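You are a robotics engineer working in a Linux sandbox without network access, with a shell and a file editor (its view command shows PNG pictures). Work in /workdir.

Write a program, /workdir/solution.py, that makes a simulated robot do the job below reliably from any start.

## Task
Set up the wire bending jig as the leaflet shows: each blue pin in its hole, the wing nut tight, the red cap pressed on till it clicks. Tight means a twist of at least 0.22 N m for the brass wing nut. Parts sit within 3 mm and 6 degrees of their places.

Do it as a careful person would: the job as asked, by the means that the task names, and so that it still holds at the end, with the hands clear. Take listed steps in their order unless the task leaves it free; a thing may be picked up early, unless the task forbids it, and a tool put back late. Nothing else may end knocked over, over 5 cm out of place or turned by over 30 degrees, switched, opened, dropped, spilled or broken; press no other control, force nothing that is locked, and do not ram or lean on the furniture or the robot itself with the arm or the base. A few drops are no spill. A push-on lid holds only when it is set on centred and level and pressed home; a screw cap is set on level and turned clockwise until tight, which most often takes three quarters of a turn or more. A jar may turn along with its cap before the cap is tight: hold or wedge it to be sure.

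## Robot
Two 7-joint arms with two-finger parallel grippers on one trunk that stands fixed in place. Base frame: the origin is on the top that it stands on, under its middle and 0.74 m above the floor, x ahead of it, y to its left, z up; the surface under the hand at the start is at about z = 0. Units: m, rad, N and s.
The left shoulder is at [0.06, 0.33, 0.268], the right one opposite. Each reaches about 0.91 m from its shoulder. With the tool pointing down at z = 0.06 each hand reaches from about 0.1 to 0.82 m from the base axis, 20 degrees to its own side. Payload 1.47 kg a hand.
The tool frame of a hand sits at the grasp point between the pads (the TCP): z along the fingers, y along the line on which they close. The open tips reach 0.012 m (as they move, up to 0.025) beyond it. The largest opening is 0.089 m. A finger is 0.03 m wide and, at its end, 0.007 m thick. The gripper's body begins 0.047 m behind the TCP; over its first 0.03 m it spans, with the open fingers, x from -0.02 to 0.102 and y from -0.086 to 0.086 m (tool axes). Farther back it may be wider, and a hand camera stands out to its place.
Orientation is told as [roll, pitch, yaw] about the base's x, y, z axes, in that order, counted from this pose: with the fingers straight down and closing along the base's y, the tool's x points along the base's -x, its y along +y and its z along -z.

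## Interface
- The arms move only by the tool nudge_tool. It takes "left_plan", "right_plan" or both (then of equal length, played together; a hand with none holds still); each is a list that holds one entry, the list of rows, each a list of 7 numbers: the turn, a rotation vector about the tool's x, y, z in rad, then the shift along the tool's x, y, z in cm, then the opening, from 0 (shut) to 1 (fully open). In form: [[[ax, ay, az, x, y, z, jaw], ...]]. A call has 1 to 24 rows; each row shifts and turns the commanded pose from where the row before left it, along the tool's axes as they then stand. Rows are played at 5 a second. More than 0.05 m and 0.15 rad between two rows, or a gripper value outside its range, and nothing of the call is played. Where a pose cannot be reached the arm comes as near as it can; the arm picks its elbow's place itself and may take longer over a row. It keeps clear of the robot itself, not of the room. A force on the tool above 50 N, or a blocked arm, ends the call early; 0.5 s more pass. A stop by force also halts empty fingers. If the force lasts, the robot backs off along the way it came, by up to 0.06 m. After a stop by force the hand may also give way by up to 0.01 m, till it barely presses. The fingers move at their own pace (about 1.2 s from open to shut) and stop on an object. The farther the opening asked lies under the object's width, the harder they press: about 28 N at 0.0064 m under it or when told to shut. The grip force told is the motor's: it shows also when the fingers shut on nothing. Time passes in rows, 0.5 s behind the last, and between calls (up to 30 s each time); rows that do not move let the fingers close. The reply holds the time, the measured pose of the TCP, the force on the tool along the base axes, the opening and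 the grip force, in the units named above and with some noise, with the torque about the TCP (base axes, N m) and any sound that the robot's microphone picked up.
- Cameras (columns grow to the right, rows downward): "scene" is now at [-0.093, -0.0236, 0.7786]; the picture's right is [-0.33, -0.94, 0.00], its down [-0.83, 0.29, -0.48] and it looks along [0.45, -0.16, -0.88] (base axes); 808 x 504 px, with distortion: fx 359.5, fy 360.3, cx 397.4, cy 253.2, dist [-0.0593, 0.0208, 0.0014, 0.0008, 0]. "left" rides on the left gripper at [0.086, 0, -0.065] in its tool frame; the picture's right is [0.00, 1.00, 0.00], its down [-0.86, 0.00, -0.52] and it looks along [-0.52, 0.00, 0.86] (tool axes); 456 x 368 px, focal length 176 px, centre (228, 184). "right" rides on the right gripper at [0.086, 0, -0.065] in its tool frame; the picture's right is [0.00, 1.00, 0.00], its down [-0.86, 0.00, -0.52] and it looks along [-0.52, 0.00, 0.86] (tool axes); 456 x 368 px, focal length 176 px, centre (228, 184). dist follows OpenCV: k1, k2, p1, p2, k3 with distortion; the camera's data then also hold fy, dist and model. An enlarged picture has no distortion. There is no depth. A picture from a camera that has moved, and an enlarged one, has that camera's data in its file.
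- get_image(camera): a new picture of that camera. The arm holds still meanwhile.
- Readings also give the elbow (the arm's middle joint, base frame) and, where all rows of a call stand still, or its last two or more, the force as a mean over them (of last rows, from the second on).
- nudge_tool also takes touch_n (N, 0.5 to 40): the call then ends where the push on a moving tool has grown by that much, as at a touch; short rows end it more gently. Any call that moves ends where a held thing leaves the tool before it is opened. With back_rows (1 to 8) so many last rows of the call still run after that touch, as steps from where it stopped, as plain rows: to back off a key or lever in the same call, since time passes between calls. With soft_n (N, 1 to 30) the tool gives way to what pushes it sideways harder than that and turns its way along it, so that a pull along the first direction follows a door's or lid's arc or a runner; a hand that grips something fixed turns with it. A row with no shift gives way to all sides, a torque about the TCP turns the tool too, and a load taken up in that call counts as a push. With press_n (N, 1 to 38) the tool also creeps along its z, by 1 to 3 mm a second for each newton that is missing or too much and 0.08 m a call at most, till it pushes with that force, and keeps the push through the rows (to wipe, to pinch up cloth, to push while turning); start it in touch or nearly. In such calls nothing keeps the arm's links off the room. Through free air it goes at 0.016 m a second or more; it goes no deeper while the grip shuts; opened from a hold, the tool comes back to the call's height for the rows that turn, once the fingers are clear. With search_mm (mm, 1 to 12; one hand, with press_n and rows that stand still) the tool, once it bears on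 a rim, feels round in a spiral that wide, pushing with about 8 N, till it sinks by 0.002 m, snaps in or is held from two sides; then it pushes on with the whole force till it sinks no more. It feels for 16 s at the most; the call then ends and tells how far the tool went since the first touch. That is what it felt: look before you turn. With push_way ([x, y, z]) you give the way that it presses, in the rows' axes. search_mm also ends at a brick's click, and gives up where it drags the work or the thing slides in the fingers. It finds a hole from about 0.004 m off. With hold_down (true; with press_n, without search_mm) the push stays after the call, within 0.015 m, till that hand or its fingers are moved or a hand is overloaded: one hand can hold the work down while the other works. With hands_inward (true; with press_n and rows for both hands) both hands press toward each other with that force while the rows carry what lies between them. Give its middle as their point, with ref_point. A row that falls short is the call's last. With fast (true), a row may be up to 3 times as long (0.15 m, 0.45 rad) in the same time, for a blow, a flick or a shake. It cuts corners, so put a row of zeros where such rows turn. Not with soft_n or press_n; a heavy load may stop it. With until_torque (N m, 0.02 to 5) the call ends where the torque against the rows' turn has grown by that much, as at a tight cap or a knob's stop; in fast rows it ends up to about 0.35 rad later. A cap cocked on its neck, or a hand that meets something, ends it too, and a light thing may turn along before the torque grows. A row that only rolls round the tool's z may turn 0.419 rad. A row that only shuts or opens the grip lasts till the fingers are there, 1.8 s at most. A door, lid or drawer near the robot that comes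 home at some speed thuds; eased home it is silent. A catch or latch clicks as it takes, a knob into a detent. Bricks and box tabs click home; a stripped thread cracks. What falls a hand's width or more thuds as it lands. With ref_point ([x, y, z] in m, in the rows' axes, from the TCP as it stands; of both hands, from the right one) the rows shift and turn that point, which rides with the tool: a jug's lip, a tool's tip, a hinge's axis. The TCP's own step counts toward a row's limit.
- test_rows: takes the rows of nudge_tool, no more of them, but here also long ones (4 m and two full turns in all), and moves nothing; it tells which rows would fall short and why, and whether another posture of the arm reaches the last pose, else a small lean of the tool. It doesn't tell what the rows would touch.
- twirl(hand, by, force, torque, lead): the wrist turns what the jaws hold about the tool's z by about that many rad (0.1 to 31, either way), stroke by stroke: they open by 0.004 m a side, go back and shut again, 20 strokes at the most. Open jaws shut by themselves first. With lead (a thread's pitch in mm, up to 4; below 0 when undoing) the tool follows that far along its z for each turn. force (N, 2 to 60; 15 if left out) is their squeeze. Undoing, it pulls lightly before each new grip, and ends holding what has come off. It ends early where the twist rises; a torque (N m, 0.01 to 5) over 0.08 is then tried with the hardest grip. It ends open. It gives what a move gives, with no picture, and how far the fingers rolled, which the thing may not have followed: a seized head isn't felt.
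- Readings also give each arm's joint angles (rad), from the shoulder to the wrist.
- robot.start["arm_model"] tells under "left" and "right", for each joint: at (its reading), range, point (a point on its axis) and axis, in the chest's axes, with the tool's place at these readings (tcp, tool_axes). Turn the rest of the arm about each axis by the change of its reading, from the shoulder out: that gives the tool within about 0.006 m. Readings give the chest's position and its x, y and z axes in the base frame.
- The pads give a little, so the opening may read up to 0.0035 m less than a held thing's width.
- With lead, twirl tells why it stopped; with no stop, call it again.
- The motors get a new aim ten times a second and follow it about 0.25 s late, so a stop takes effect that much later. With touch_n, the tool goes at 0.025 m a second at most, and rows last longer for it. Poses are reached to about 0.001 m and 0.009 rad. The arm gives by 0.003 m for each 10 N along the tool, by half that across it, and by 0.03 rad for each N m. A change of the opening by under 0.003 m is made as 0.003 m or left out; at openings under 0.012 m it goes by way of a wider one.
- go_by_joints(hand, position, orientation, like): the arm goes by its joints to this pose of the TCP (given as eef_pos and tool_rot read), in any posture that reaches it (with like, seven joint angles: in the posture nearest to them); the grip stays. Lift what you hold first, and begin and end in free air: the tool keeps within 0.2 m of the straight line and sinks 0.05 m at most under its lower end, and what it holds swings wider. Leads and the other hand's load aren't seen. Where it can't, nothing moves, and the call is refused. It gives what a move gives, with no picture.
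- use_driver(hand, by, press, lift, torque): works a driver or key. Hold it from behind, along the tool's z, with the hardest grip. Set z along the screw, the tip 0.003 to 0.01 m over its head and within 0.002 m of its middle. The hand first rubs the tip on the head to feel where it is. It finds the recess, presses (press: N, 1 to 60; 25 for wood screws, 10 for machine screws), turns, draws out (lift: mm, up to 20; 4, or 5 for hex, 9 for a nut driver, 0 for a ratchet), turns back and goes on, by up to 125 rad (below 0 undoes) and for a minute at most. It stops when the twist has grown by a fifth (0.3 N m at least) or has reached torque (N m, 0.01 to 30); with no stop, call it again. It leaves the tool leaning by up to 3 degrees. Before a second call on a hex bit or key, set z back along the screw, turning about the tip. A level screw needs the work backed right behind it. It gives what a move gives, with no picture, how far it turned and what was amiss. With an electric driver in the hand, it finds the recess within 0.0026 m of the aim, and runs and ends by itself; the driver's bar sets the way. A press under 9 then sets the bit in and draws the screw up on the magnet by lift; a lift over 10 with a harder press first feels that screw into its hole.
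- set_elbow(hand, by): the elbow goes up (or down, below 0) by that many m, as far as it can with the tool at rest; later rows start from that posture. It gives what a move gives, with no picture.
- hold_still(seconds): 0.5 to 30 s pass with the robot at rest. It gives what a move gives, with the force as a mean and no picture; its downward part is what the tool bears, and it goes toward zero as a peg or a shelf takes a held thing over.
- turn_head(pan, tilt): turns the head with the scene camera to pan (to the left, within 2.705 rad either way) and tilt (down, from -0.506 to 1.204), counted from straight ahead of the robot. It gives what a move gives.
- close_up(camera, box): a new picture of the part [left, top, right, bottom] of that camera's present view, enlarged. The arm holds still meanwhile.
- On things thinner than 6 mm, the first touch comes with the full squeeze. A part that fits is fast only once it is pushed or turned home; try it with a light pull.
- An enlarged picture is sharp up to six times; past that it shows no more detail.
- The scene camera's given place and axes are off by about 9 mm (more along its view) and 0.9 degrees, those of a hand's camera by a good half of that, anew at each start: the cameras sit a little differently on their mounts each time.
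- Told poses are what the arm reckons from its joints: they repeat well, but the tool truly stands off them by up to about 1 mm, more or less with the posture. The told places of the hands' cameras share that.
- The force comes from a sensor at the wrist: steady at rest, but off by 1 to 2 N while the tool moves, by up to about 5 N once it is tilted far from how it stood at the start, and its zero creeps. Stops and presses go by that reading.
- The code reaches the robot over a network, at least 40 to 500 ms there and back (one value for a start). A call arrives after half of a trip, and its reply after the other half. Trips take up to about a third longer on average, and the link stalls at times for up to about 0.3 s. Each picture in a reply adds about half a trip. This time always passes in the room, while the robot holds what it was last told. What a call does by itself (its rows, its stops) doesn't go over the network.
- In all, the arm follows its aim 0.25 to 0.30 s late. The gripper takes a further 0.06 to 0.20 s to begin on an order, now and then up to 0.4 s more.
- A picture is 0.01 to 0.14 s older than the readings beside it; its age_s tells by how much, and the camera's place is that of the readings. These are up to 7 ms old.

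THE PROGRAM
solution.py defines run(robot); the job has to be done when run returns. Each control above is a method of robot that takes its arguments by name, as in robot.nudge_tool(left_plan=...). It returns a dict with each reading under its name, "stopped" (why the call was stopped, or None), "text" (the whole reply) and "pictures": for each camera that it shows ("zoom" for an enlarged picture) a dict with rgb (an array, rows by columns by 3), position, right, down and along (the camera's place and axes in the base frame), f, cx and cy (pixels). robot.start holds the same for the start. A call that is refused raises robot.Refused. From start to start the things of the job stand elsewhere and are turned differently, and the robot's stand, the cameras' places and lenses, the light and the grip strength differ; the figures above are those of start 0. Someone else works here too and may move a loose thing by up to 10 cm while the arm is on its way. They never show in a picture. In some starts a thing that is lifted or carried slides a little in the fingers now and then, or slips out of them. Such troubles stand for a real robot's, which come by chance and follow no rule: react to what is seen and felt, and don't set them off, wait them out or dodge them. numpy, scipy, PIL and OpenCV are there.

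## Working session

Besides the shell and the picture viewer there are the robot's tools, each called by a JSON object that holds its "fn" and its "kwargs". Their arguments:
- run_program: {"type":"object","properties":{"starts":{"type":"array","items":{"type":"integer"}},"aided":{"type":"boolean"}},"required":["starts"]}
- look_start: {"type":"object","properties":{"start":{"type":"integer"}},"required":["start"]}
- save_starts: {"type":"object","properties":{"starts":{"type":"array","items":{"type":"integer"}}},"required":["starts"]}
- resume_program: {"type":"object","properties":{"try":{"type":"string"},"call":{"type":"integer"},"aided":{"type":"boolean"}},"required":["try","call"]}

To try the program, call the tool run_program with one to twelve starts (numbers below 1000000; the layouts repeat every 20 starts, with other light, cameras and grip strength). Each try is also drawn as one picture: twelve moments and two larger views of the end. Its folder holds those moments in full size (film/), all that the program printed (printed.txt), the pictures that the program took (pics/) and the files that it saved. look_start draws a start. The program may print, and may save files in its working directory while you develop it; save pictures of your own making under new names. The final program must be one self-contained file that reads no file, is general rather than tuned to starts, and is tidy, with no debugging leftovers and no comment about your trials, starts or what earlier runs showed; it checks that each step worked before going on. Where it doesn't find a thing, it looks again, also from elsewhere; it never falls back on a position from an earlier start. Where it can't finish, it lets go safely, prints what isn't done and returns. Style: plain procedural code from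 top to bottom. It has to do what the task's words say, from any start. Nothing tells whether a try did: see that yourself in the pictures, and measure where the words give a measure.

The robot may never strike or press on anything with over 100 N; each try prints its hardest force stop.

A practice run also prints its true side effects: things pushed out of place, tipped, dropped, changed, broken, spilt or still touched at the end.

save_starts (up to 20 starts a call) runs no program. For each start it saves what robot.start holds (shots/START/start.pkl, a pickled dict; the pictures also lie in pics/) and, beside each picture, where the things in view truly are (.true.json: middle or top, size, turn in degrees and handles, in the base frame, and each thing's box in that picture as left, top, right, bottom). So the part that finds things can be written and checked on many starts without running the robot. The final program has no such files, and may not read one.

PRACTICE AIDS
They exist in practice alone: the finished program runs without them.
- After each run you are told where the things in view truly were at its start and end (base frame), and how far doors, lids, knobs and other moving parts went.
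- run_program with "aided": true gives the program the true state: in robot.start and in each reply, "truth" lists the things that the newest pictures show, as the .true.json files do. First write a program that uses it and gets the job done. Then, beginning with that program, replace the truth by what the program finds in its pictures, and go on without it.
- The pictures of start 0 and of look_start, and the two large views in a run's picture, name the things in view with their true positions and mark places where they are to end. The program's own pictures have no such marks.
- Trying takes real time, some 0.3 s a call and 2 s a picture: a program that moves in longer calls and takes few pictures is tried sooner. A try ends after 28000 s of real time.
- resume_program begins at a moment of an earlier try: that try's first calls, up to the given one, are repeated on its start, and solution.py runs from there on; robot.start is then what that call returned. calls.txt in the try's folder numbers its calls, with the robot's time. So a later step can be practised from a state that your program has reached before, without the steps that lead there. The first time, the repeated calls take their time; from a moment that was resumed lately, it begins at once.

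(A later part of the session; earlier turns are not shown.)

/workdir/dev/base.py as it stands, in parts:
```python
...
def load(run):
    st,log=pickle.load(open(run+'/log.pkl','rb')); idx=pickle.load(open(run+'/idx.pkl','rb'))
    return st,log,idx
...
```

```bash
cd /workdir; cat truth20.txt | head -120; cat dev/t_cal2.py; cat solution.py
```

```text
start 0
   leaflet [0.631, -0.103, 0.133] -90.0 0 [0.0, 0.265] 
   board [0.365, -0.12, 0.014] -90.0 0 [0.0, 0.028] 
   lever [0.45, -0.395, 0.028] 0.0 0 [0.022, 0.034] 
   pin [0.376, 0.265, 0.034] -137.0 0 [0.014, 0.054] 
   pin [0.392, 0.191, 0.034] -89.0 0 [0.014, 0.054] 
   pin [0.409, 0.278, 0.034] 177.0 0 [0.014, 0.054] 
   pin [0.45, 0.065, 0.034] -90.0 0 [0.014, 0.054] 
   pin [0.495, 0.1, 0.034] 132.0 0 [0.014, 0.054] 
   plate [0.385, -0.12, 0.041] -90.0 0 [0.014, 0.067] 
   bar [0.207, -0.333, 0.014] -131.0 10 [-0.002, 0.03] 
   black [0.225, -0.142, 0.022] -179.0 0 [0.014, 0.03] 
   black [0.341, 0.151, 0.022] 65.0 0 [0.014, 0.03] 
   brass [0.27, -0.029, 0.022] -11.0 0 [0.014, 0.03] 
   collar [0.355, -0.287, 0.019] 41.0 0 [0.014, 0.024] 
   block [0.197, 0.134, 0.015] 177.0 0 [0.0, 0.03] 
start 1
   leaflet [0.594, 0.039, 0.133] -92.0 0 [0.0, 0.265] 
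   lever [0.4, -0.345, 0.028] 0.0 0 [0.022, 0.034] 
   pin [0.317, 0.358, 0.034] -84.0 0 [0.014, 0.054] 
   pin [0.438, 0.233, 0.034] 100.0 0 [0.014, 0.054] 
   pin [0.44, 0.195, 0.034] 92.0 0 [0.014, 0.054] 
   pin [0.455, -0.136, 0.034] -142.0 0 [0.014, 0.054] 
   pin [0.463, 0.148, 0.034] 75.0 0 [0.014, 0.054] 
   nut [0.151, -0.361, 0.01] -177.0 90 [-0.006, 0.026] 
   plate [0.335, -0.07, 0.041] -90.0 0 [0.014, 0.067] 
   bar [0.176, -0.285, 0.024] -122.0 90 [0.014, 0.034] 
   black [0.21, 0.057, 0.022] -88.0 0 [0.014, 0.03] 
   black [0.211, 0.133, 0.022] -127.0 0 [0.014, 0.03] 
   cap [0.29, -0.387, 0.022] -38.0 0 [0.014, 0.03] 
   brass [0.168, -0.062, 0.022] -4.0 0 [0.014, 0.03] 
   collar [0.284, -0.445, 0.019] -97.0 0 [0.014, 0.024] 
   block [0.27, 0.307, 0.029] 175.0 0 [0.014, 0.044] 
start 2
   leaflet [0.595, 0.03, 0.133] -90.0 0 [0.0, 0.265] 
   lever [0.4, -0.245, 0.028] 0.0 0 [0.022, 0.034] 
   pin [0.332, 0.445, 0.034] -156.0 0 [0.014, 0.054] 
   pin [0.36, 0.174, 0.034] -115.0 0 [0.014, 0.054] 
   pin [0.45, 0.421, 0.034] -37.0 0 [0.014, 0.054] 
   pin [0.464, 0.019, 0.034] 56.0 0 [0.014, 0.054] 
   pin [0.471, 0.283, 0.02] -167.0 0 [0.0, 0.04] 
   nut [0.14, -0.191, 0.008] 179.0 90 [0.0, 0.017] 
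   plate [0.335, 0.03, 0.041] -90.0 0 [0.014, 0.067] 
   bar [0.182, -0.217, 0.024] 102.0 90 [0.014, 0.034] 
   black [0.202, 0.182, 0.022] -70.0 0 [0.014, 0.03] 
   black [0.312, 0.203, 0.022] -119.0 0 [0.014, 0.03] 
   cap [0.276, -0.36, 0.022] 173.0 0 [0.014, 0.03] 
   brass [0.193, 0.235, 0.022] 73.0 0 [0.014, 0.03] 
   collar [0.168, -0.11, 0.019] 174.0 0 [0.014, 0.024] 
   block [0.12, 0.231, 0.015] 60.0 0 [0.0, 0.03] 
start 3
   board [0.365, 0.03, 0.014] -90.0 0 [0.0, 0.028] 
   lever [0.45, -0.245, 0.028] 0.0 0 [0.022, 0.034] 
   pin [0.49, -0.062, 0.034] 103.0 0 [0.014, 0.054] 
   pin [0.512, 0.333, 0.034] 107.0 0 [0.014, 0.054] 
   pin [0.522, 0.415, 0.02] -70.0 0 [0.0, 0.04] 
   pin [0.523, 0.157, 0.02] 47.0 0 [0.0, 0.04] 
   pin [0.536, 0.461, 0.006] 89.0 90 [-0.002, 0.014] 
   nut [0.289, -0.252, 0.022] 17.0 90 [0.008, 0.036] 
   plate [0.385, 0.03, 0.041] -90.0 0 [0.014, 0.067] 
   bar [0.198, -0.227, 0.014] 161.0 6 [-0.001, 0.028] 
   black [0.256, 0.134, 0.022] 129.0 0 [0.014, 0.03] 
   black [0.285, 0.389, 0.022] 50.0 0 [0.014, 0.03] 
   cap [0.197, -0.089, 0.008] -85.0 0 [0.0, 0.016] 
   brass [0.281, 0.228, 0.022] 162.0 0 [0.014, 0.03] 
   collar [0.24, -0.118, 0.019] 105.0 0 [0.014, 0.024] 
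   block [0.204, 0.409, 0.019] -180.0 97 [0.0, 0.038] 
start 4
   board [0.365, 0.03, 0.014] -90.0 0 [0.0, 0.028] 
   lever [0.45, -0.245, 0.028] 0.0 0 [0.022, 0.034] 
   pin [0.484, 0.143, 0.034] -2.0 0 [0.014, 0.054] 
   pin [0.484, 0.397, 0.034] 134.0 0 [0.014, 0.054] 
   pin [0.492, 0.295, 0.034] -110.0 0 [0.014, 0.054] 
   pin [0.505, 0.36, 0.034] -56.0 0 [0.014, 0.054] 
   pin [0.536, 0.162, 0.017] -163.0 45 [-0.002, 0.036] 
   nut [0.206, -0.209, 0.011] 135.0 74 [-0.009, 0.03] 
   plate [0.385, 0.03, 0.041] -90.0 0 [0.014, 0.067] 
   bar [0.258, -0.29, 0.022] 29.0 15 [0.004, 0.04] 
   black [0.179, 0.201, 0.008] 93.0 0 [0.0, 0.016] 
   black [0.199, 0.351, 0.015] -87.0 90 [-0.002, 0.032] 
   cap [0.193, -0.149, 0.008] -54.0 0 [0.0, 0.016] 
   brass [0.182, 0.007, 0.008] 43.0 180 [0.0, 0.016] 
   collar [0.319, -0.318, 0.019] -39.0 0 [0.014, 0.024] 
   block [0.226, 0.289, 0.029] 119.0 0 [0.014, 0.044] 
start 5
   leaflet [0.647, -0.158, 0.133] -89.0 0 [0.0, 0.265] 
   lever [0.45, -0.345, 0.028] 0.0 0 [0.022, 0.034] 
   pin [0.413, 0.284, 0.034] 164.0 0 [0.014, 0.054] 
   pin [0.449, 0.066, 0.034] 139.0 0 [0.014, 0.054] 
   pin [0.493, 0.28, 0.034] -169.0 0 [0.014, 0.054] 
   pin [0.496, 0.12, 0.034] -13.0 0 [0.014, 0.054] 
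   pin [0.522, 0.211, 0.02] 72.0 0 [0.0, 0.04] 
   nut [0.194, -0.383, 0.008] 63.0 90 [0.0, 0.017] 
   plate [0.385, -0.07, 0.041] -90.0 0 [0.014, 0.067] 
   bar [0.297, -0.326, 0.024] 46.0 90 [0.014, 0.034] 
   black [0.286, 0.33, 0.022] -133.0 0 [0.014, 0.03] 
   black [0.317, 0.236, 0.022] -113.0 0 [0.014, 0.03] 
   cap [0.171, -0.206, 0.008] -40.0 180 [0.0, 0.016] 
   brass [0.285, 0.151, 0.022] 112.0 0 [0.014, 0.03] 
   collar [0.259, -0.205, 0.019] -113.0 0 [0.014, 0.024] 
   block [0.24, -0.012, 0.029] -61.0 0 [0.014, 0.044] 
start 6
   leaflet [0.644, 0.011, 0.133] -91.0 0 [0.0, 0.265] 
   lever [0.45, -0.295, 0.028] 0.0 0 [0.022, 0.034] 
   pin [0.377, 0.367, 0.034] 28.0 0 [0.014, 0.054] 
   pin [0.422, 0.184, 0.034] -109.0 0 [0.014, 0.054] 
   pin [0.481, 0.128, 0.034] -57.0 0 [0.014, 0.054] 
   pin [0.482, 0.373, 0.034] 49.0 0 [0.014, 0.054] 
   pin [0.514, 0.316, 0.034] 175.0 0 [0.014, 0.054] 
   nut [0.172, -0.259, 0.008] 0.0 90 [0.0, 0.017] 
   plate [0.385, -0.02, 0.041] -90.0 0 [0.014, 0.067] 
   bar [0.167, -0.318, 0.008] -58.0 15 [-0.01, 0.026] 
   black [0.216, 0.035, 0.022] 140.0 0 [0.014, 0.03] 
   black [0.256, 0.327, 0.022] -164.0 0 [0.014, 0.03] 
   cap [0.257, -0.125, 0.022] 163.0 0 [0.014, 0.03] 
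   brass [0.327, 0.204, 0.022] 89.0 0 [0.014, 0.03] 
   collar [0.344, -0.373, 0.019] -146.0 0 [0.014, 0.024] 
   block [0.216, 0.121, 0.029] -167.0 0 [0.014, 0.044] 
start 7
   board [0.365, 0.03, 0.014] -90.0 0 [0.0, 0.028] 
exec(open('/workdir/dev/t_cal.py').read().split("if __name__")[0])
HOLE_RADIUS=6.35*MM
CAL={}
for run in ['runs/007_start11','runs/008_start5','runs/008_start7']:
    st,log,idx=load(run)
    c=np.array([t for t in st['truth'] if 'plate' in t['name']][0]['centre']); c[2]=0.034
    for h in ('left','right'):
        V=[make_view(log[i][2]['pictures']['zoom'],np.eye(4),(0,0)) for hh,n,i in idx if hh==h and n=='plate']
        obs=[]
        for v in V:
            s,F=spot_plate(v,c+[0.01,0.01,0],(0.14,0.16),np.radians([-2,0,2]))
            for reach in (7,2.5):
                n,px=find_holes(v,F,HOLES,reach*MM); F=fit_holes(v,F,HOLES[n],px)
            obs.append((n,px))
            if h=='left' and run[-1]=='1': print(round(s,2),len(n),(F[:3,3]-c)/MM,np.degrees(turn_of(F[:3,:3])),(project(v,apply(F,HOLES[n]))-px).std())
        def res(x):
            mount=pose(x[3:6],turn(x[:3])); F=pose(c+x[6:9],about('z',x[9])); out=[]
            for v,(n,o) in zip(V,obs):
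                w=dict(v,camera=v['told']@mount,f=v['f']*(1+x[10]*(FREE&1)))
                out.append(((project(w,apply(F,HOLES[n]*(1+x[11]*(FREE//2))))-o)).ravel())
            return np.concatenate(out)
        for FREE in (3,0):
            r=least_squares(res,np.zeros(12)); x=r.x
            print(run[-4:],h,len(V),'rot',np.degrees(x[:3]),'t',x[3:6]/MM,'plate',x[6:9]/MM,round(np.degrees(x[9]),3),'f,s',x[10:12],'rms',r.fun.std().round(2))
        CAL[run,h]=(pose(x[3:6],turn(x[:3])),pose(c+x[6:9],about('z',x[9])))
pickle.dump(CAL,open('dev/cal.pkl','wb'))
import sys; sys.path.insert(0,'/workdir/dev')
from lib import *
np.set_printoptions(precision=2,suppress=True,linewidth=150)
def run(robot):
    b=B(robot); arms={h:Arm(robot.start,h) for h in ('left','right')}
    park(b,arms,'right'); f=open('out.txt','w')
    p=np.array([0.38,0.05,0.12]); R=tool(2.0,0)
    q,e=arms['left'].natural(p,R); b.go('left',p,R,q)
    def rep(tag):
        a,A=b.pose('left'); print(tag,(a-p)*1000,logr(A@R.T)*1000,b.last['left_joint angles'],round(b.last['t'],1),file=f)
    print(q,file=f); rep('go')
    rng=np.random.default_rng(0)
    for d in [(0,0,0),(0,0,-20),(0,0,-5),(0.2,0,0),(0.2,0,0),(0.2,0,0),(0.2,0,0),(0.2,0,0),(0.2,0,0),(0,0.4,0),(0,0.4,0),(0,0.4,0),(0,0,-2),(0,0,2),(0,0,-2),(0,0,2),(0,0,-1),(0,0,-1),(0,0,-1),(0,0,-1),(3,0,0),(-3,0,0),(0,3,0),(0,-3,0)]:
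        d=np.array(d)/1000; p=p+d
        b.call('nudge_tool',left_plan=[[[0,0,0,*map(float,R.T@d*100),1]]]); rep(str(d*1000))
    for w in [(3,0,0),(3,0,0),(3,0,0),(3,0,0),(0,0,5),(0,0,5),(0,0,5)]:
        w=np.array(w)/1000; R2=rv(w)@R
        b.call('nudge_tool',left_plan=[[[*map(float,R.T@w),0,0,0,1]]]); R=R2; rep('r'+str(w*1000))
    for d in [(0,0,0),(.3,0,0),(.3,0,0),(0,.3,0),(0,.3,0)]:
        p=p+np.array(d)/1000; b.go('left',p,R,b.last['left_joint angles']); rep('go'+str(d))
    print(b.call('test_rows',left_plan=[[[0,0,0,0,0,5,1],[0,0,0,-20,-20,0,1],[0,0,0,-80,0,0,1]]]),file=f)
    print(b.call('test_rows',left_plan=[[[0,0,0,0,0,5,1]]])['text'],file=f)
```

View /workdir/start0/pics/000_scene.png

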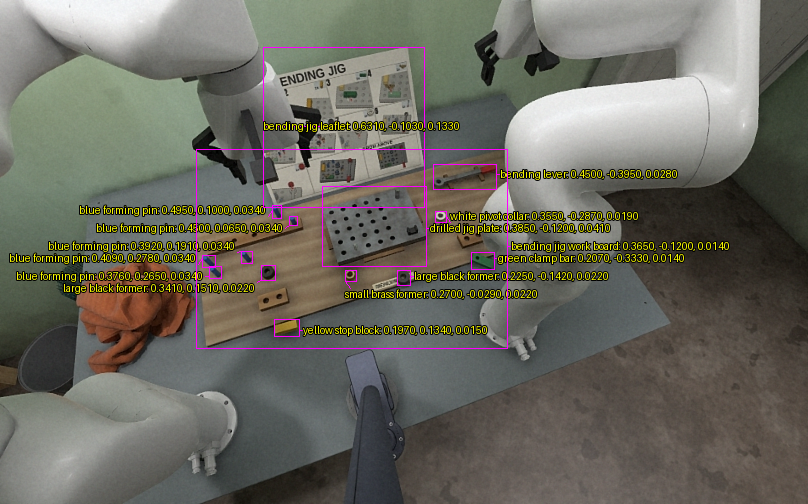

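```bash
cd /workdir; ls pics; ls runs; sed -n 120,400p truth20.txt | grep -v -E "board|plate|lever" | awk '{ if ($1=="start") printf "\n%s%s:", $1,$2; else {gsub(/[\[\],]/,""); printf " %s(%d,%d,%d t%s)", substr($1,1,3),$2*1000,$3*1000,$4*1000,$6} }'
```

```text
a.png
b.png
c.png
dim_bar.png
dim_blackformer.png
dim_block.png
dim_brassformer.png
dim_cap.png
dim_collar.png
dim_nut.png
dim_pin.png
leaf3.png
leafs.png
m0.png
m1.png
m2.png
m3.png
m4.png
002_start3
003_start3
004_start0
004_start1
004_start2
004_start23
004_start4
004_start5
005_start3
006_start11
007_start11
008_start5
008_start7
009_start3
 pin(412,291,34 t0) pin(420,402,34 t0) pin(507,59,34 t0) pin(526,15,20 t0) pin(527,393,20 t0) nut(249,-267,22 t90) bar(205,-190,14 t9) bla(313,366,22 t0) bla(329,277,22 t0) cap(352,-204,22 t0) bra(178,150,8 t180) col(236,-131,19 t0) blo(240,349,30 t3)
start8: pin(500,407,34 t0) pin(511,307,34 t0) pin(522,40,20 t0) pin(535,164,13 t64) pin(535,335,6 t90) nut(183,-204,8 t90) bar(183,-285,8 t15) bla(221,75,22 t0) bla(245,177,22 t0) cap(316,-253,22 t0) bra(369,401,22 t0) col(352,-212,19 t0) blo(191,367,9 t90)
start9: lea(643,-7,133 t0) pin(400,351,34 t0) pin(486,179,34 t0) pin(486,356,34 t0) pin(507,244,34 t0) pin(537,370,6 t90) nut(193,-199,8 t90) bar(211,-278,16 t36) bla(187,117,8 t0) bla(276,224,22 t0) cap(307,-189,22 t0) bra(309,429,22 t0) col(325,-114,19 t0) blo(173,189,15 t0)
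start10: pin(376,363,34 t0) pin(468,482,6 t90) pin(493,271,34 t0) pin(494,176,34 t0) pin(495,223,34 t0) nut(287,-261,22 t90) bar(174,-223,8 t15) bla(256,373,22 t0) bla(317,389,22 t0) {'n(0,0,0 t0.354) cap(317,-110,22 t0) bra(194,156,8 t0) col(271,-90,19 t0) blo(352,200,29 t0)
start11: pin(376,67,34 t0) pin(409,151,34 t0) pin(490,314,34 t0) pin(493,-145,34 t0) pin(497,233,34 t0) nut(177,-327,8 t90) bar(237,-274,22 t15) bla(240,-71,22 t0) bla(357,220,22 t0) cap(314,-253,22 t0) bra(256,298,22 t0) col(348,-379,19 t0) blo(183,241,15 t0)
start12: pin(375,391,34 t0) pin(462,159,34 t0) pin(476,313,34 t0) pin(495,201,34 t0) pin(511,305,34 t0) nut(202,-176,10 t81) bar(245,-311,22 t15) bla(281,381,22 t0) bla(331,188,22 t0) cap(234,-114,22 t0) bra(202,88,8 t0) col(322,-155,19 t0) blo(309,247,29 t0)
start13: pin(386,354,34 t0) pin(415,183,34 t0) pin(440,438,34 t0) pin(497,307,34 t0) pin(535,4,13 t65) nut(174,-308,8 t90) bar(227,-246,22 t15) bla(266,93,22 t0) bla(352,219,22 t0) cap(226,-99,22 t0) bra(182,239,8 t180) col(370,-219,19 t0) blo(354,392,29 t0)
start14: lea(584,80,133 t0) pin(290,535,14 t62) pin(343,276,34 t0) pin(369,377,34 t0) pin(399,-54,34 t0) pin(455,241,34 t0) nut(157,-220,10 t76) bar(120,-129,8 t15) bla(152,378,15 t35) bla(224,213,22 t0) cap(242,-83,22 t0) bra(208,81,22 t0) col(329,-215,19 t0) blo(274,344,29 t0)
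start15: pin(437,30,34 t0) pin(456,303,34 t0) pin(482,208,34 t0) pin(514,107,34 t0) pin(537,252,6 t90) nut(198,-424,8 t90) bar(157,-345,8 t15) bla(339,36,22 t0) bla(357,218,22 t0) cap(261,-524,22 t0) bra(222,-141,22 t0) col(363,-483,19 t0) blo(268,100,30 t5)
start16: lea(645,48,133 t0) pin(390,154,34 t0) pin(401,187,34 t0) pin(409,111,34 t0) pin(489,264,34 t0) pin(491,378,34 t0) nut(172,-282,8 t90) bar(276,-333,22 t15) bla(222,74,22 t0) bla(235,148,22 t0) cap(351,-285,22 t0) bra(325,147,22 t0) col(393,-398,19 t0) blo(307,350,29 t0)
start17: lea(645,30,133 t0) pin(375,193,34 t0) pin(384,303,34 t0) pin(410,405,34 t0) pin(422,216,34 t0) pin(535,118,13 t65) nut(294,-252,22 t90) bar(188,-275,9 t15) bla(205,361,16 t45) bla(256,130,22 t0) cap(173,-59,8 t180) bra(190,266,8 t0) col(190,-144,5 t0) blo(299,238,29 t0)
start18: pin(355,456,34 t0) pin(418,320,34 t0) pin(494,434,34 t0) pin(496,175,34 t0) pin(541,263,20 t0) nut(200,-175,10 t90) bar(161,-279,8 t15) bla(200,50,14 t31) bla(244,399,22 t0) cap(409,-194,22 t0) bra(253,159,22 t0) col(218,-343,19 t0) blo(328,345,29 t0)
start19: pin(376,162,34 t0) pin(399,279,34 t0) pin(436,445,34 t0) pin(479,211,34 t0) pin(526,262,20 t0) nut(197,-279,8 t125) bar(294,-271,22 t15) bla(203,239,15 t37) bla(315,289,22 t0) cap(337,-152,22 t0) bra(196,299,8 t0) col(360,-348,19 t0) blo(220,50,29 t0)
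```

View /workdir/pics/leaf3.png

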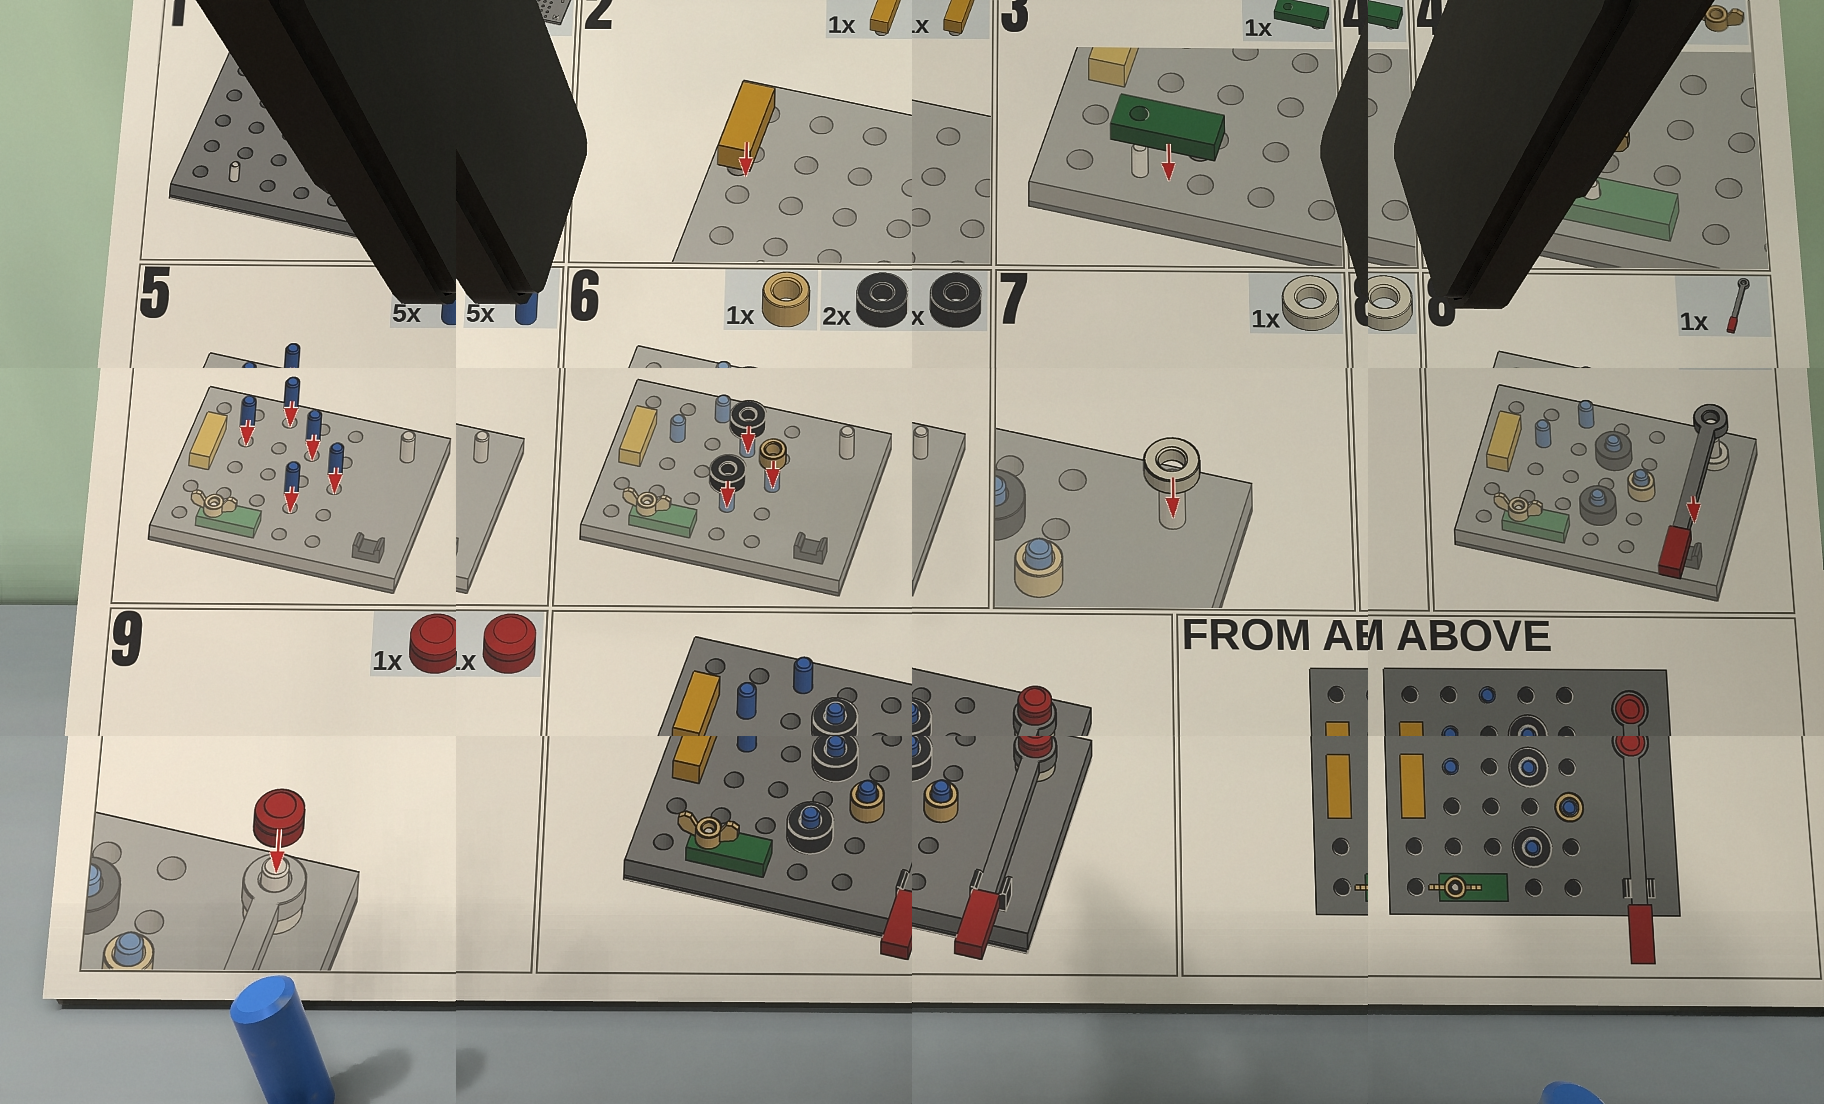

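```bash
cd /workdir; python -c "
import pickle,numpy as np
s=pickle.load(open('shots/4/start.pkl','rb'))
print(s.keys())
print(s['arm_model']['left']); print(s['arm_model']['right'])
print({k:v for k,v in s['pictures']['scene'].items() if k!='rgb'})
print({k:v for k,v in s['pictures']['left'].items() if k!='rgb'})
"; cat shots/4/pics/000_scene.true.json | head -c 1500; ls runs/009_start3
```

```text
dict_keys(['stopped', 'text', 't', 'left_eef_pos', 'left_tool_rot', 'left_contact_force', 'left_wrist_torque', 'left_opening', 'left_gripper_force', 'left_joint angles', 'left_elbow', 'right_eef_pos', 'right_tool_rot', 'right_contact_force', 'right_wrist_torque', 'right_opening', 'right_gripper_force', 'right_joint angles', 'right_elbow', 'chest position', 'chest axes', 'head pan, tilt', 'pictures', 'arm_model'])
{'at': [1.35246, -0.57753, -0.80826, 2.18585, -0.41399, 1.39347, -2.43037], 'range': [[-3.05433, 3.05433], [-2.02458, 2.05949], [-3.05433, 3.05433], [-0.05236, 3.15905], [-3.05433, 3.05433], [-1.65806, 3.10669], [-3.05433, 3.05433]], 'point': [[0.06, 0.33, 0.0], [0.06, 0.33, 0.0], [0.0253, 0.4862, 0.2455], [0.069, 0.4647, 0.2653], [0.3546, 0.2606, 0.2751], [0.3546, 0.2606, 0.2751], [0.4124, 0.2112, 0.1782]], 'axis': [[0.0, 0.0, -1.0], [0.9763, 0.2166, 0.0], [0.1183, -0.5331, -0.8378], [0.5432, 0.741, -0.3948], [-0.7472, 0.6411, 0.1754], [0.6514, 0.7588, 0.0013], [-0.0016, -0.0003, 1.0]], 'slides': [False, False, False, False, False, False, False], 'tcp': [0.4126, 0.2112, 0.0284], 'tool_axes': [[-1.0, -0.0018, -0.0016], [-0.0018, 1.0, 0.0003], [0.0016, 0.0003, -1.0]]}
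{'at': [0.49515, -0.02548, 0.07051, 1.94063, 0.00541, 1.22644, -2.5789], 'range': [[-3.05433, 3.05433], [-2.02458, 2.05949], [-3.05433, 3.05433], [-0.05236, 3.15905], [-3.05433, 3.05433], [-1.65806, 3.10669], [-3.05433, 3.05433]], 'point': [[0.06, -0.33, 0.0], [0.06, -0.33, 0.0], [0.0534, -0.3335, 0.2929], [0.0977, -0.3054, 0.2943], [0.392, -0.1187, 0.2516], [0.392, -0.1187, 0.2516], [0.4561, -0.0778, 0.1546]], 'axis': [[0.0, 0.0, 1.0], [-0.4752, 0.8799, 0.0], [-0.0224, -0.0121, 0.9997], [-0.536, 0.8442, -0.0018], [0.795, 0.504, -0.3376], [-0.5345, 0.8452, 0.0033], [-0.0018, 0.0028, -1.0]], 'slides': [False, False, False, False, False, False, False], 'tcp': [0.4558, -0.0773, 0.0048], 'tool_axes': [[-1.0, -0.0012, 0.0017], [-0.0012, 1.0, 0.0028], [-0.0018, 0.0028, -1.0]]}
{'position': array([-8.900e-02, -2.000e-04,  7.786e-01]), 'right': array([-8.e-04, -1.e+00,  0.e+00]), 'down': array([-8.787e-01,  7.000e-04, -4.774e-01]), 'along': array([ 4.774e-01, -4.000e-04, -8.787e-01]), 'f': 328.2, 'cx': 397.4, 'cy': 253.2, 'fy': 328.9, 'dist': array([-0.0593,  0.0208,  0.0014,  0.0008,  0.    ]), 'model': 'radial', 'age_s': 0.019}
{'position': array([0.3254, 0.2111, 0.3603]), 'right': array([-2.1e-03,  1.0e+00,  4.0e-04]), 'down': array([0.8552, 0.0015, 0.5184]), 'along': array([ 0.5184,  0.0014, -0.8552]), 'f': 176.3, 'cx': 228.0, 'cy': 184.0, 'age_s': 0.019}
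{"time_s": 0.0, "things": [{"name": "blue forming pin", "centre": [0.492, 0.295, 0.034], "size": [0.012, 0.012, 0.04], "yaw": -110.0, "tilt": 0, "foot_top_z": [0.014, 0.054], "box": [293, 196, 301, 207]}, {"name": "blue forming pin", "centre": [0.505, 0.36, 0.034], "size": [0.012, 0.012, 0.04], "yaw": -56.0, "tilt": 0, "foot_top_z": [0.014, 0.054], "box": [271, 192, 279, 203]}, {"name": "blue forming pin", "centre": [0.484, 0.397, 0.034], "size": [0.012, 0.012, 0.04], "yaw": 134.0, "tilt": 0, "foot_top_z": [0.014, 0.054], "box": [257, 198, 266, 209]}, {"name": "blue forming pin", "centre": [0.536, 0.162, 0.017], "size": [0.012, 0.012, 0.04], "yaw": -163.0, "tilt": 45, "foot_top_z": [-0.002, 0.036], "box": [343, 185, 347, 199]}, {"name": "blue forming pin", "centre": [0.484, 0.143, 0.034], "size": [0.012, 0.012, 0.04], "yaw": -2.0, "tilt": 0, "foot_top_z": [0.014, 0.054], "box": [346, 197, 352, 209]}, {"name": "large black former", "centre": [0.179, 0.201, 0.008], "size": [0.03, 0.03, 0.016], "yaw": 93.0, "tilt": 0, "foot_top_z": [0.0, 0.016], "box": [313, 303, 326, 316]}, {"name": "large black former", "centre": [0.199, 0.351, 0.015], "size": [0.03, 0.03, 0.016], "yaw": -87.0, "tilt": 90, "foot_top_z": [-0.002, 0.032], "box": [253, 295, 267, 306]}, {"name": "small brass former", "centre": [0.182, 0.007, 0.008], "size": [0.022, 0.022, 0.016], "yaw": 43.0, "tilt": 180, "foot_top_z": [0.0, 0.016], "box": [394, 303, 403, 314]}, {"name": "yellow stop block", "centre": [0.226, 0.28calls.txt
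film
film.png
out.txt
pics
printed.txt
solution.py
```

```bash
cd /workdir; cut -c1-170 runs/009_start3/out.txt | head -48; df -h . | tail -1; grep -n "{'n" truth20.txt | cut -c1-300; cat dev/mont.py
```

```text
[ 0.72  0.01  0.    2.36 -0.    0.76 -0.42]
go [-0.6 -0.2 -0.5] [-0.57 -3.56  0.  ] [0.792, 0.01, -0.072, 2.368, -0.002, 0.759, -0.421] 6.5
[0. 0. 0.] [-0.4  0.2 -0.2] [-0.57 -3.56 -1.  ] [0.792, 0.01, -0.073, 2.37, -0.002, 0.759, -0.422] 7.2
[  0.   0. -20.] [-0.2  0.1  0.1] [-0.57 -3.56 -1.  ] [0.789, 0.052, -0.07, 2.388, 0.003, 0.7, -0.426] 8.0
[ 0.  0. -5.] [ 0.   0.1 -0.1] [-0.57 -3.56 -1.  ] [0.789, 0.065, -0.07, 2.389, 0.003, 0.684, -0.426] 8.8
[0.2 0.  0. ] [-0.3  0.2 -0.3] [-0.57 -3.56 -1.  ] [0.789, 0.065, -0.07, 2.391, 0.003, 0.684, -0.426] 9.6
[0.2 0.  0. ] [-0.4  0.1 -0.2] [-0.57 -3.56 -1.  ] [0.789, 0.065, -0.07, 2.391, 0.003, 0.684, -0.426] 10.4
[0.2 0.  0. ] [ 0.6  0.3 -0.2] [-0.57 -3.56 -1.  ] [0.787, 0.066, -0.07, 2.388, 0.003, 0.684, -0.428] 11.2
[0.2 0.  0. ] [ 0.4  0.2 -0.2] [-0.57 -3.56 -1.  ] [0.787, 0.066, -0.07, 2.388, 0.003, 0.684, -0.428] 12.0
[0.2 0.  0. ] [ 0.2  0.2 -0.2] [-0.57 -3.56 -1.  ] [0.787, 0.066, -0.07, 2.388, 0.003, 0.684, -0.428] 12.8
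[0.2 0.  0. ] [ 0.   0.2 -0.2] [-0.57 -3.56 -1.  ] [0.787, 0.066, -0.07, 2.388, 0.003, 0.684, -0.428] 13.5
[0.  0.4 0. ] [ 0.  -0.2 -0.2] [-0.57 -3.56 -1.  ] [0.787, 0.066, -0.07, 2.388, 0.003, 0.684, -0.428] 14.3
[0.  0.4 0. ] [ 0.   0.4 -0.2] [-0.57 -3.56 -1.  ] [0.787, 0.065, -0.07, 2.391, 0.003, 0.682, -0.429] 15.1
[0.  0.4 0. ] [-0.1 -0.1 -0.2] [-0.57 -3.56 -1.  ] [0.787, 0.065, -0.07, 2.391, 0.003, 0.682, -0.429] 15.9
[ 0.  0. -2.] [-0.4 -0.1 -0.5] [-0.57 -3.56 -1.  ] [0.787, 0.07, -0.07, 2.393, 0.005, 0.677, -0.429] 16.7
[0. 0. 2.] [-0.2 -0.1 -0.1] [-2.39 -4.39 -0.99] [0.785, 0.065, -0.07, 2.391, 0.003, 0.682, -0.429] 17.5
[ 0.  0. -2.] [-0.3 -0.2 -0.3] [-0.57 -3.56 -1.  ] [0.785, 0.07, -0.07, 2.393, 0.005, 0.677, -0.431] 18.3
[0. 0. 2.] [-0.2  0.  -0.3] [-2.39 -4.39 -0.99] [0.785, 0.065, -0.07, 2.391, 0.003, 0.682, -0.429] 19.1
[ 0.  0. -1.] [-0.4  0.1 -0.6] [-0.57 -3.56 -1.  ] [0.785, 0.066, -0.07, 2.391, 0.003, 0.681, -0.429] 19.8
[ 0.  0. -1.] [-0.2 -0.1  0.3] [-2.39 -4.39 -0.99] [0.785, 0.068, -0.07, 2.391, 0.003, 0.677, -0.429] 20.6
[ 0.  0. -1.] [-0.2  0.1  0.7] [-0.57 -3.56 -1.  ] [0.785, 0.07, -0.07, 2.393, 0.005, 0.677, -0.431] 21.4
[ 0.  0. -1.] [-0.3 -0.1  0.1] [-0.57 -3.56 -1.  ] [0.785, 0.073, -0.068, 2.393, 0.005, 0.672, -0.431] 22.2
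[3. 0. 0.] [-0.1  0.2  0.3] [-0.57 -3.56 -1.  ] [0.782, 0.079, -0.072, 2.384, 0.007, 0.675, -0.436] 23.0
[-3.  0.  0.] [0.  0.2 0.1] [-2.39 -4.39 -0.99] [0.784, 0.073, -0.068, 2.393, 0.005, 0.672, -0.431] 23.8
[0. 3. 0.] [-0.5  0.2  0. ] [-0.57 -3.56 -1.  ] [0.78, 0.066, -0.07, 2.402, 0.005, 0.67, -0.436] 24.5
[ 0. -3.  0.] [0.2 0.  0. ] [-0.57 -3.56 -1.  ] [0.784, 0.073, -0.068, 2.393, 0.005, 0.672, -0.431] 25.3
r[3. 0. 0.] [ 0.3  0.2 -0.1] [-3.57 -3.56 -1.  ] [0.782, 0.073, -0.068, 2.393, 0.005, 0.672, -0.431] 26.1
r[3. 0. 0.] [ 0.2  0.  -0.1] [ 1.46 -4.28 -1.03] [0.785, 0.077, -0.068, 2.388, -0.005, 0.681, -0.422] 26.9
r[3. 0. 0.] [ 0.3  0.1 -0.2] [-1.54 -4.28 -1.04] [0.785, 0.077, -0.068, 2.388, -0.005, 0.681, -0.422] 27.7
r[3. 0. 0.] [ 0.3  0.1 -0.2] [-4.54 -4.28 -1.04] [0.785, 0.077, -0.068, 2.388, -0.005, 0.681, -0.422] 28.5
r[0. 0. 5.] [ 0.2  0.1 -0.3] [ 1.34 -2.69 -0.06] [0.787, 0.079, -0.068, 2.384, -0.01, 0.686, -0.41] 29.4
r[0. 0. 5.] [ 0.4  0.3 -0.2] [ 1.35 -2.69 -5.06] [0.785, 0.079, -0.068, 2.384, -0.01, 0.686, -0.41] 30.1
r[0. 0. 5.] [ 0.4  0.2 -0.2] [ 1.8  -3.58 -1.07] [0.785, 0.079, -0.068, 2.384, -0.01, 0.686, -0.401] 30.9
go(0, 0, 0) [ 0.4  0.2 -0.2] [ 1.8  -3.58 -1.07] [0.785, 0.079, -0.068, 2.384, -0.01, 0.686, -0.401] 31.8
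go(0.3, 0, 0) [ 0.1  0.3 -0.2] [ 1.8  -3.58 -1.07] [0.785, 0.079, -0.068, 2.384, -0.01, 0.686, -0.401] 32.5
go(0.3, 0, 0) [-0.2  0.2 -0.2] [ 1.8  -3.58 -1.07] [0.785, 0.079, -0.068, 2.384, -0.01, 0.686, -0.401] 33.3
go(0, 0.3, 0) [-0.2 -0.1 -0.2] [ 1.8  -3.58 -1.07] [0.785, 0.079, -0.068, 2.384, -0.01, 0.686, -0.401] 34.1
go(0, 0.3, 0) [-0.2 -0.4 -0.2] [ 1.8  -3.58 -1.07] [0.785, 0.079, -0.068, 2.384, -0.01, 0.686, -0.401] 34.9
{'stopped': None, 'text': 'every row is in reach', 'every row is in reach': '', 'pictures': {}}
every row is in reach
/dev/vda        252G  2.0G   80G   3% /
182:   {'name': 'orange work t-shirt', 'centre': [0.354, 0.608, 0.04], 'corners': [[0.227, 0.689, 0.007], [0.301, 0.494, 0.006], [0.441, 0.546, 0.071], [0.426, 0.717, 0.007]], 'top_z': 0.129, 'own_corners': [[0.357, 0.726, 0.007], [0.365, 0.59, 0.001], [0.247, 0.707, 0.005], [0.42, 0.687, 0.001]], '
import sys,glob
from PIL import Image, ImageDraw
def mont(fs,out,cols=4,scale=1.0):
    ims=[Image.open(f) if isinstance(f,str) else Image.fromarray(f) for f in fs]
    w=int(max(i.width for i in ims)*scale);h=int(max(i.height for i in ims)*scale)
    rows=(len(ims)+cols-1)//cols
    W=Image.new('RGB',(w*min(cols,len(ims)),h*rows))
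    for k,i in enumerate(ims):
        s=min(w/i.width,h/i.height)
        W.paste(i.resize((int(i.width*s),int(i.height*s)),Image.LANCZOS),((k%cols)*w,(k//cols)*h))
        if isinstance(fs[k],str): ImageDraw.Draw(W).text(((k%cols)*w+3,(k//cols)*h+2),fs[k].split('/')[-1][:-4],fill=(255,255,0))
    W.save(out)
if __name__=='__main__':
    mont(sys.argv[4:],sys.argv[1],int(sys.argv[2]),float(sys.argv[3]))
```

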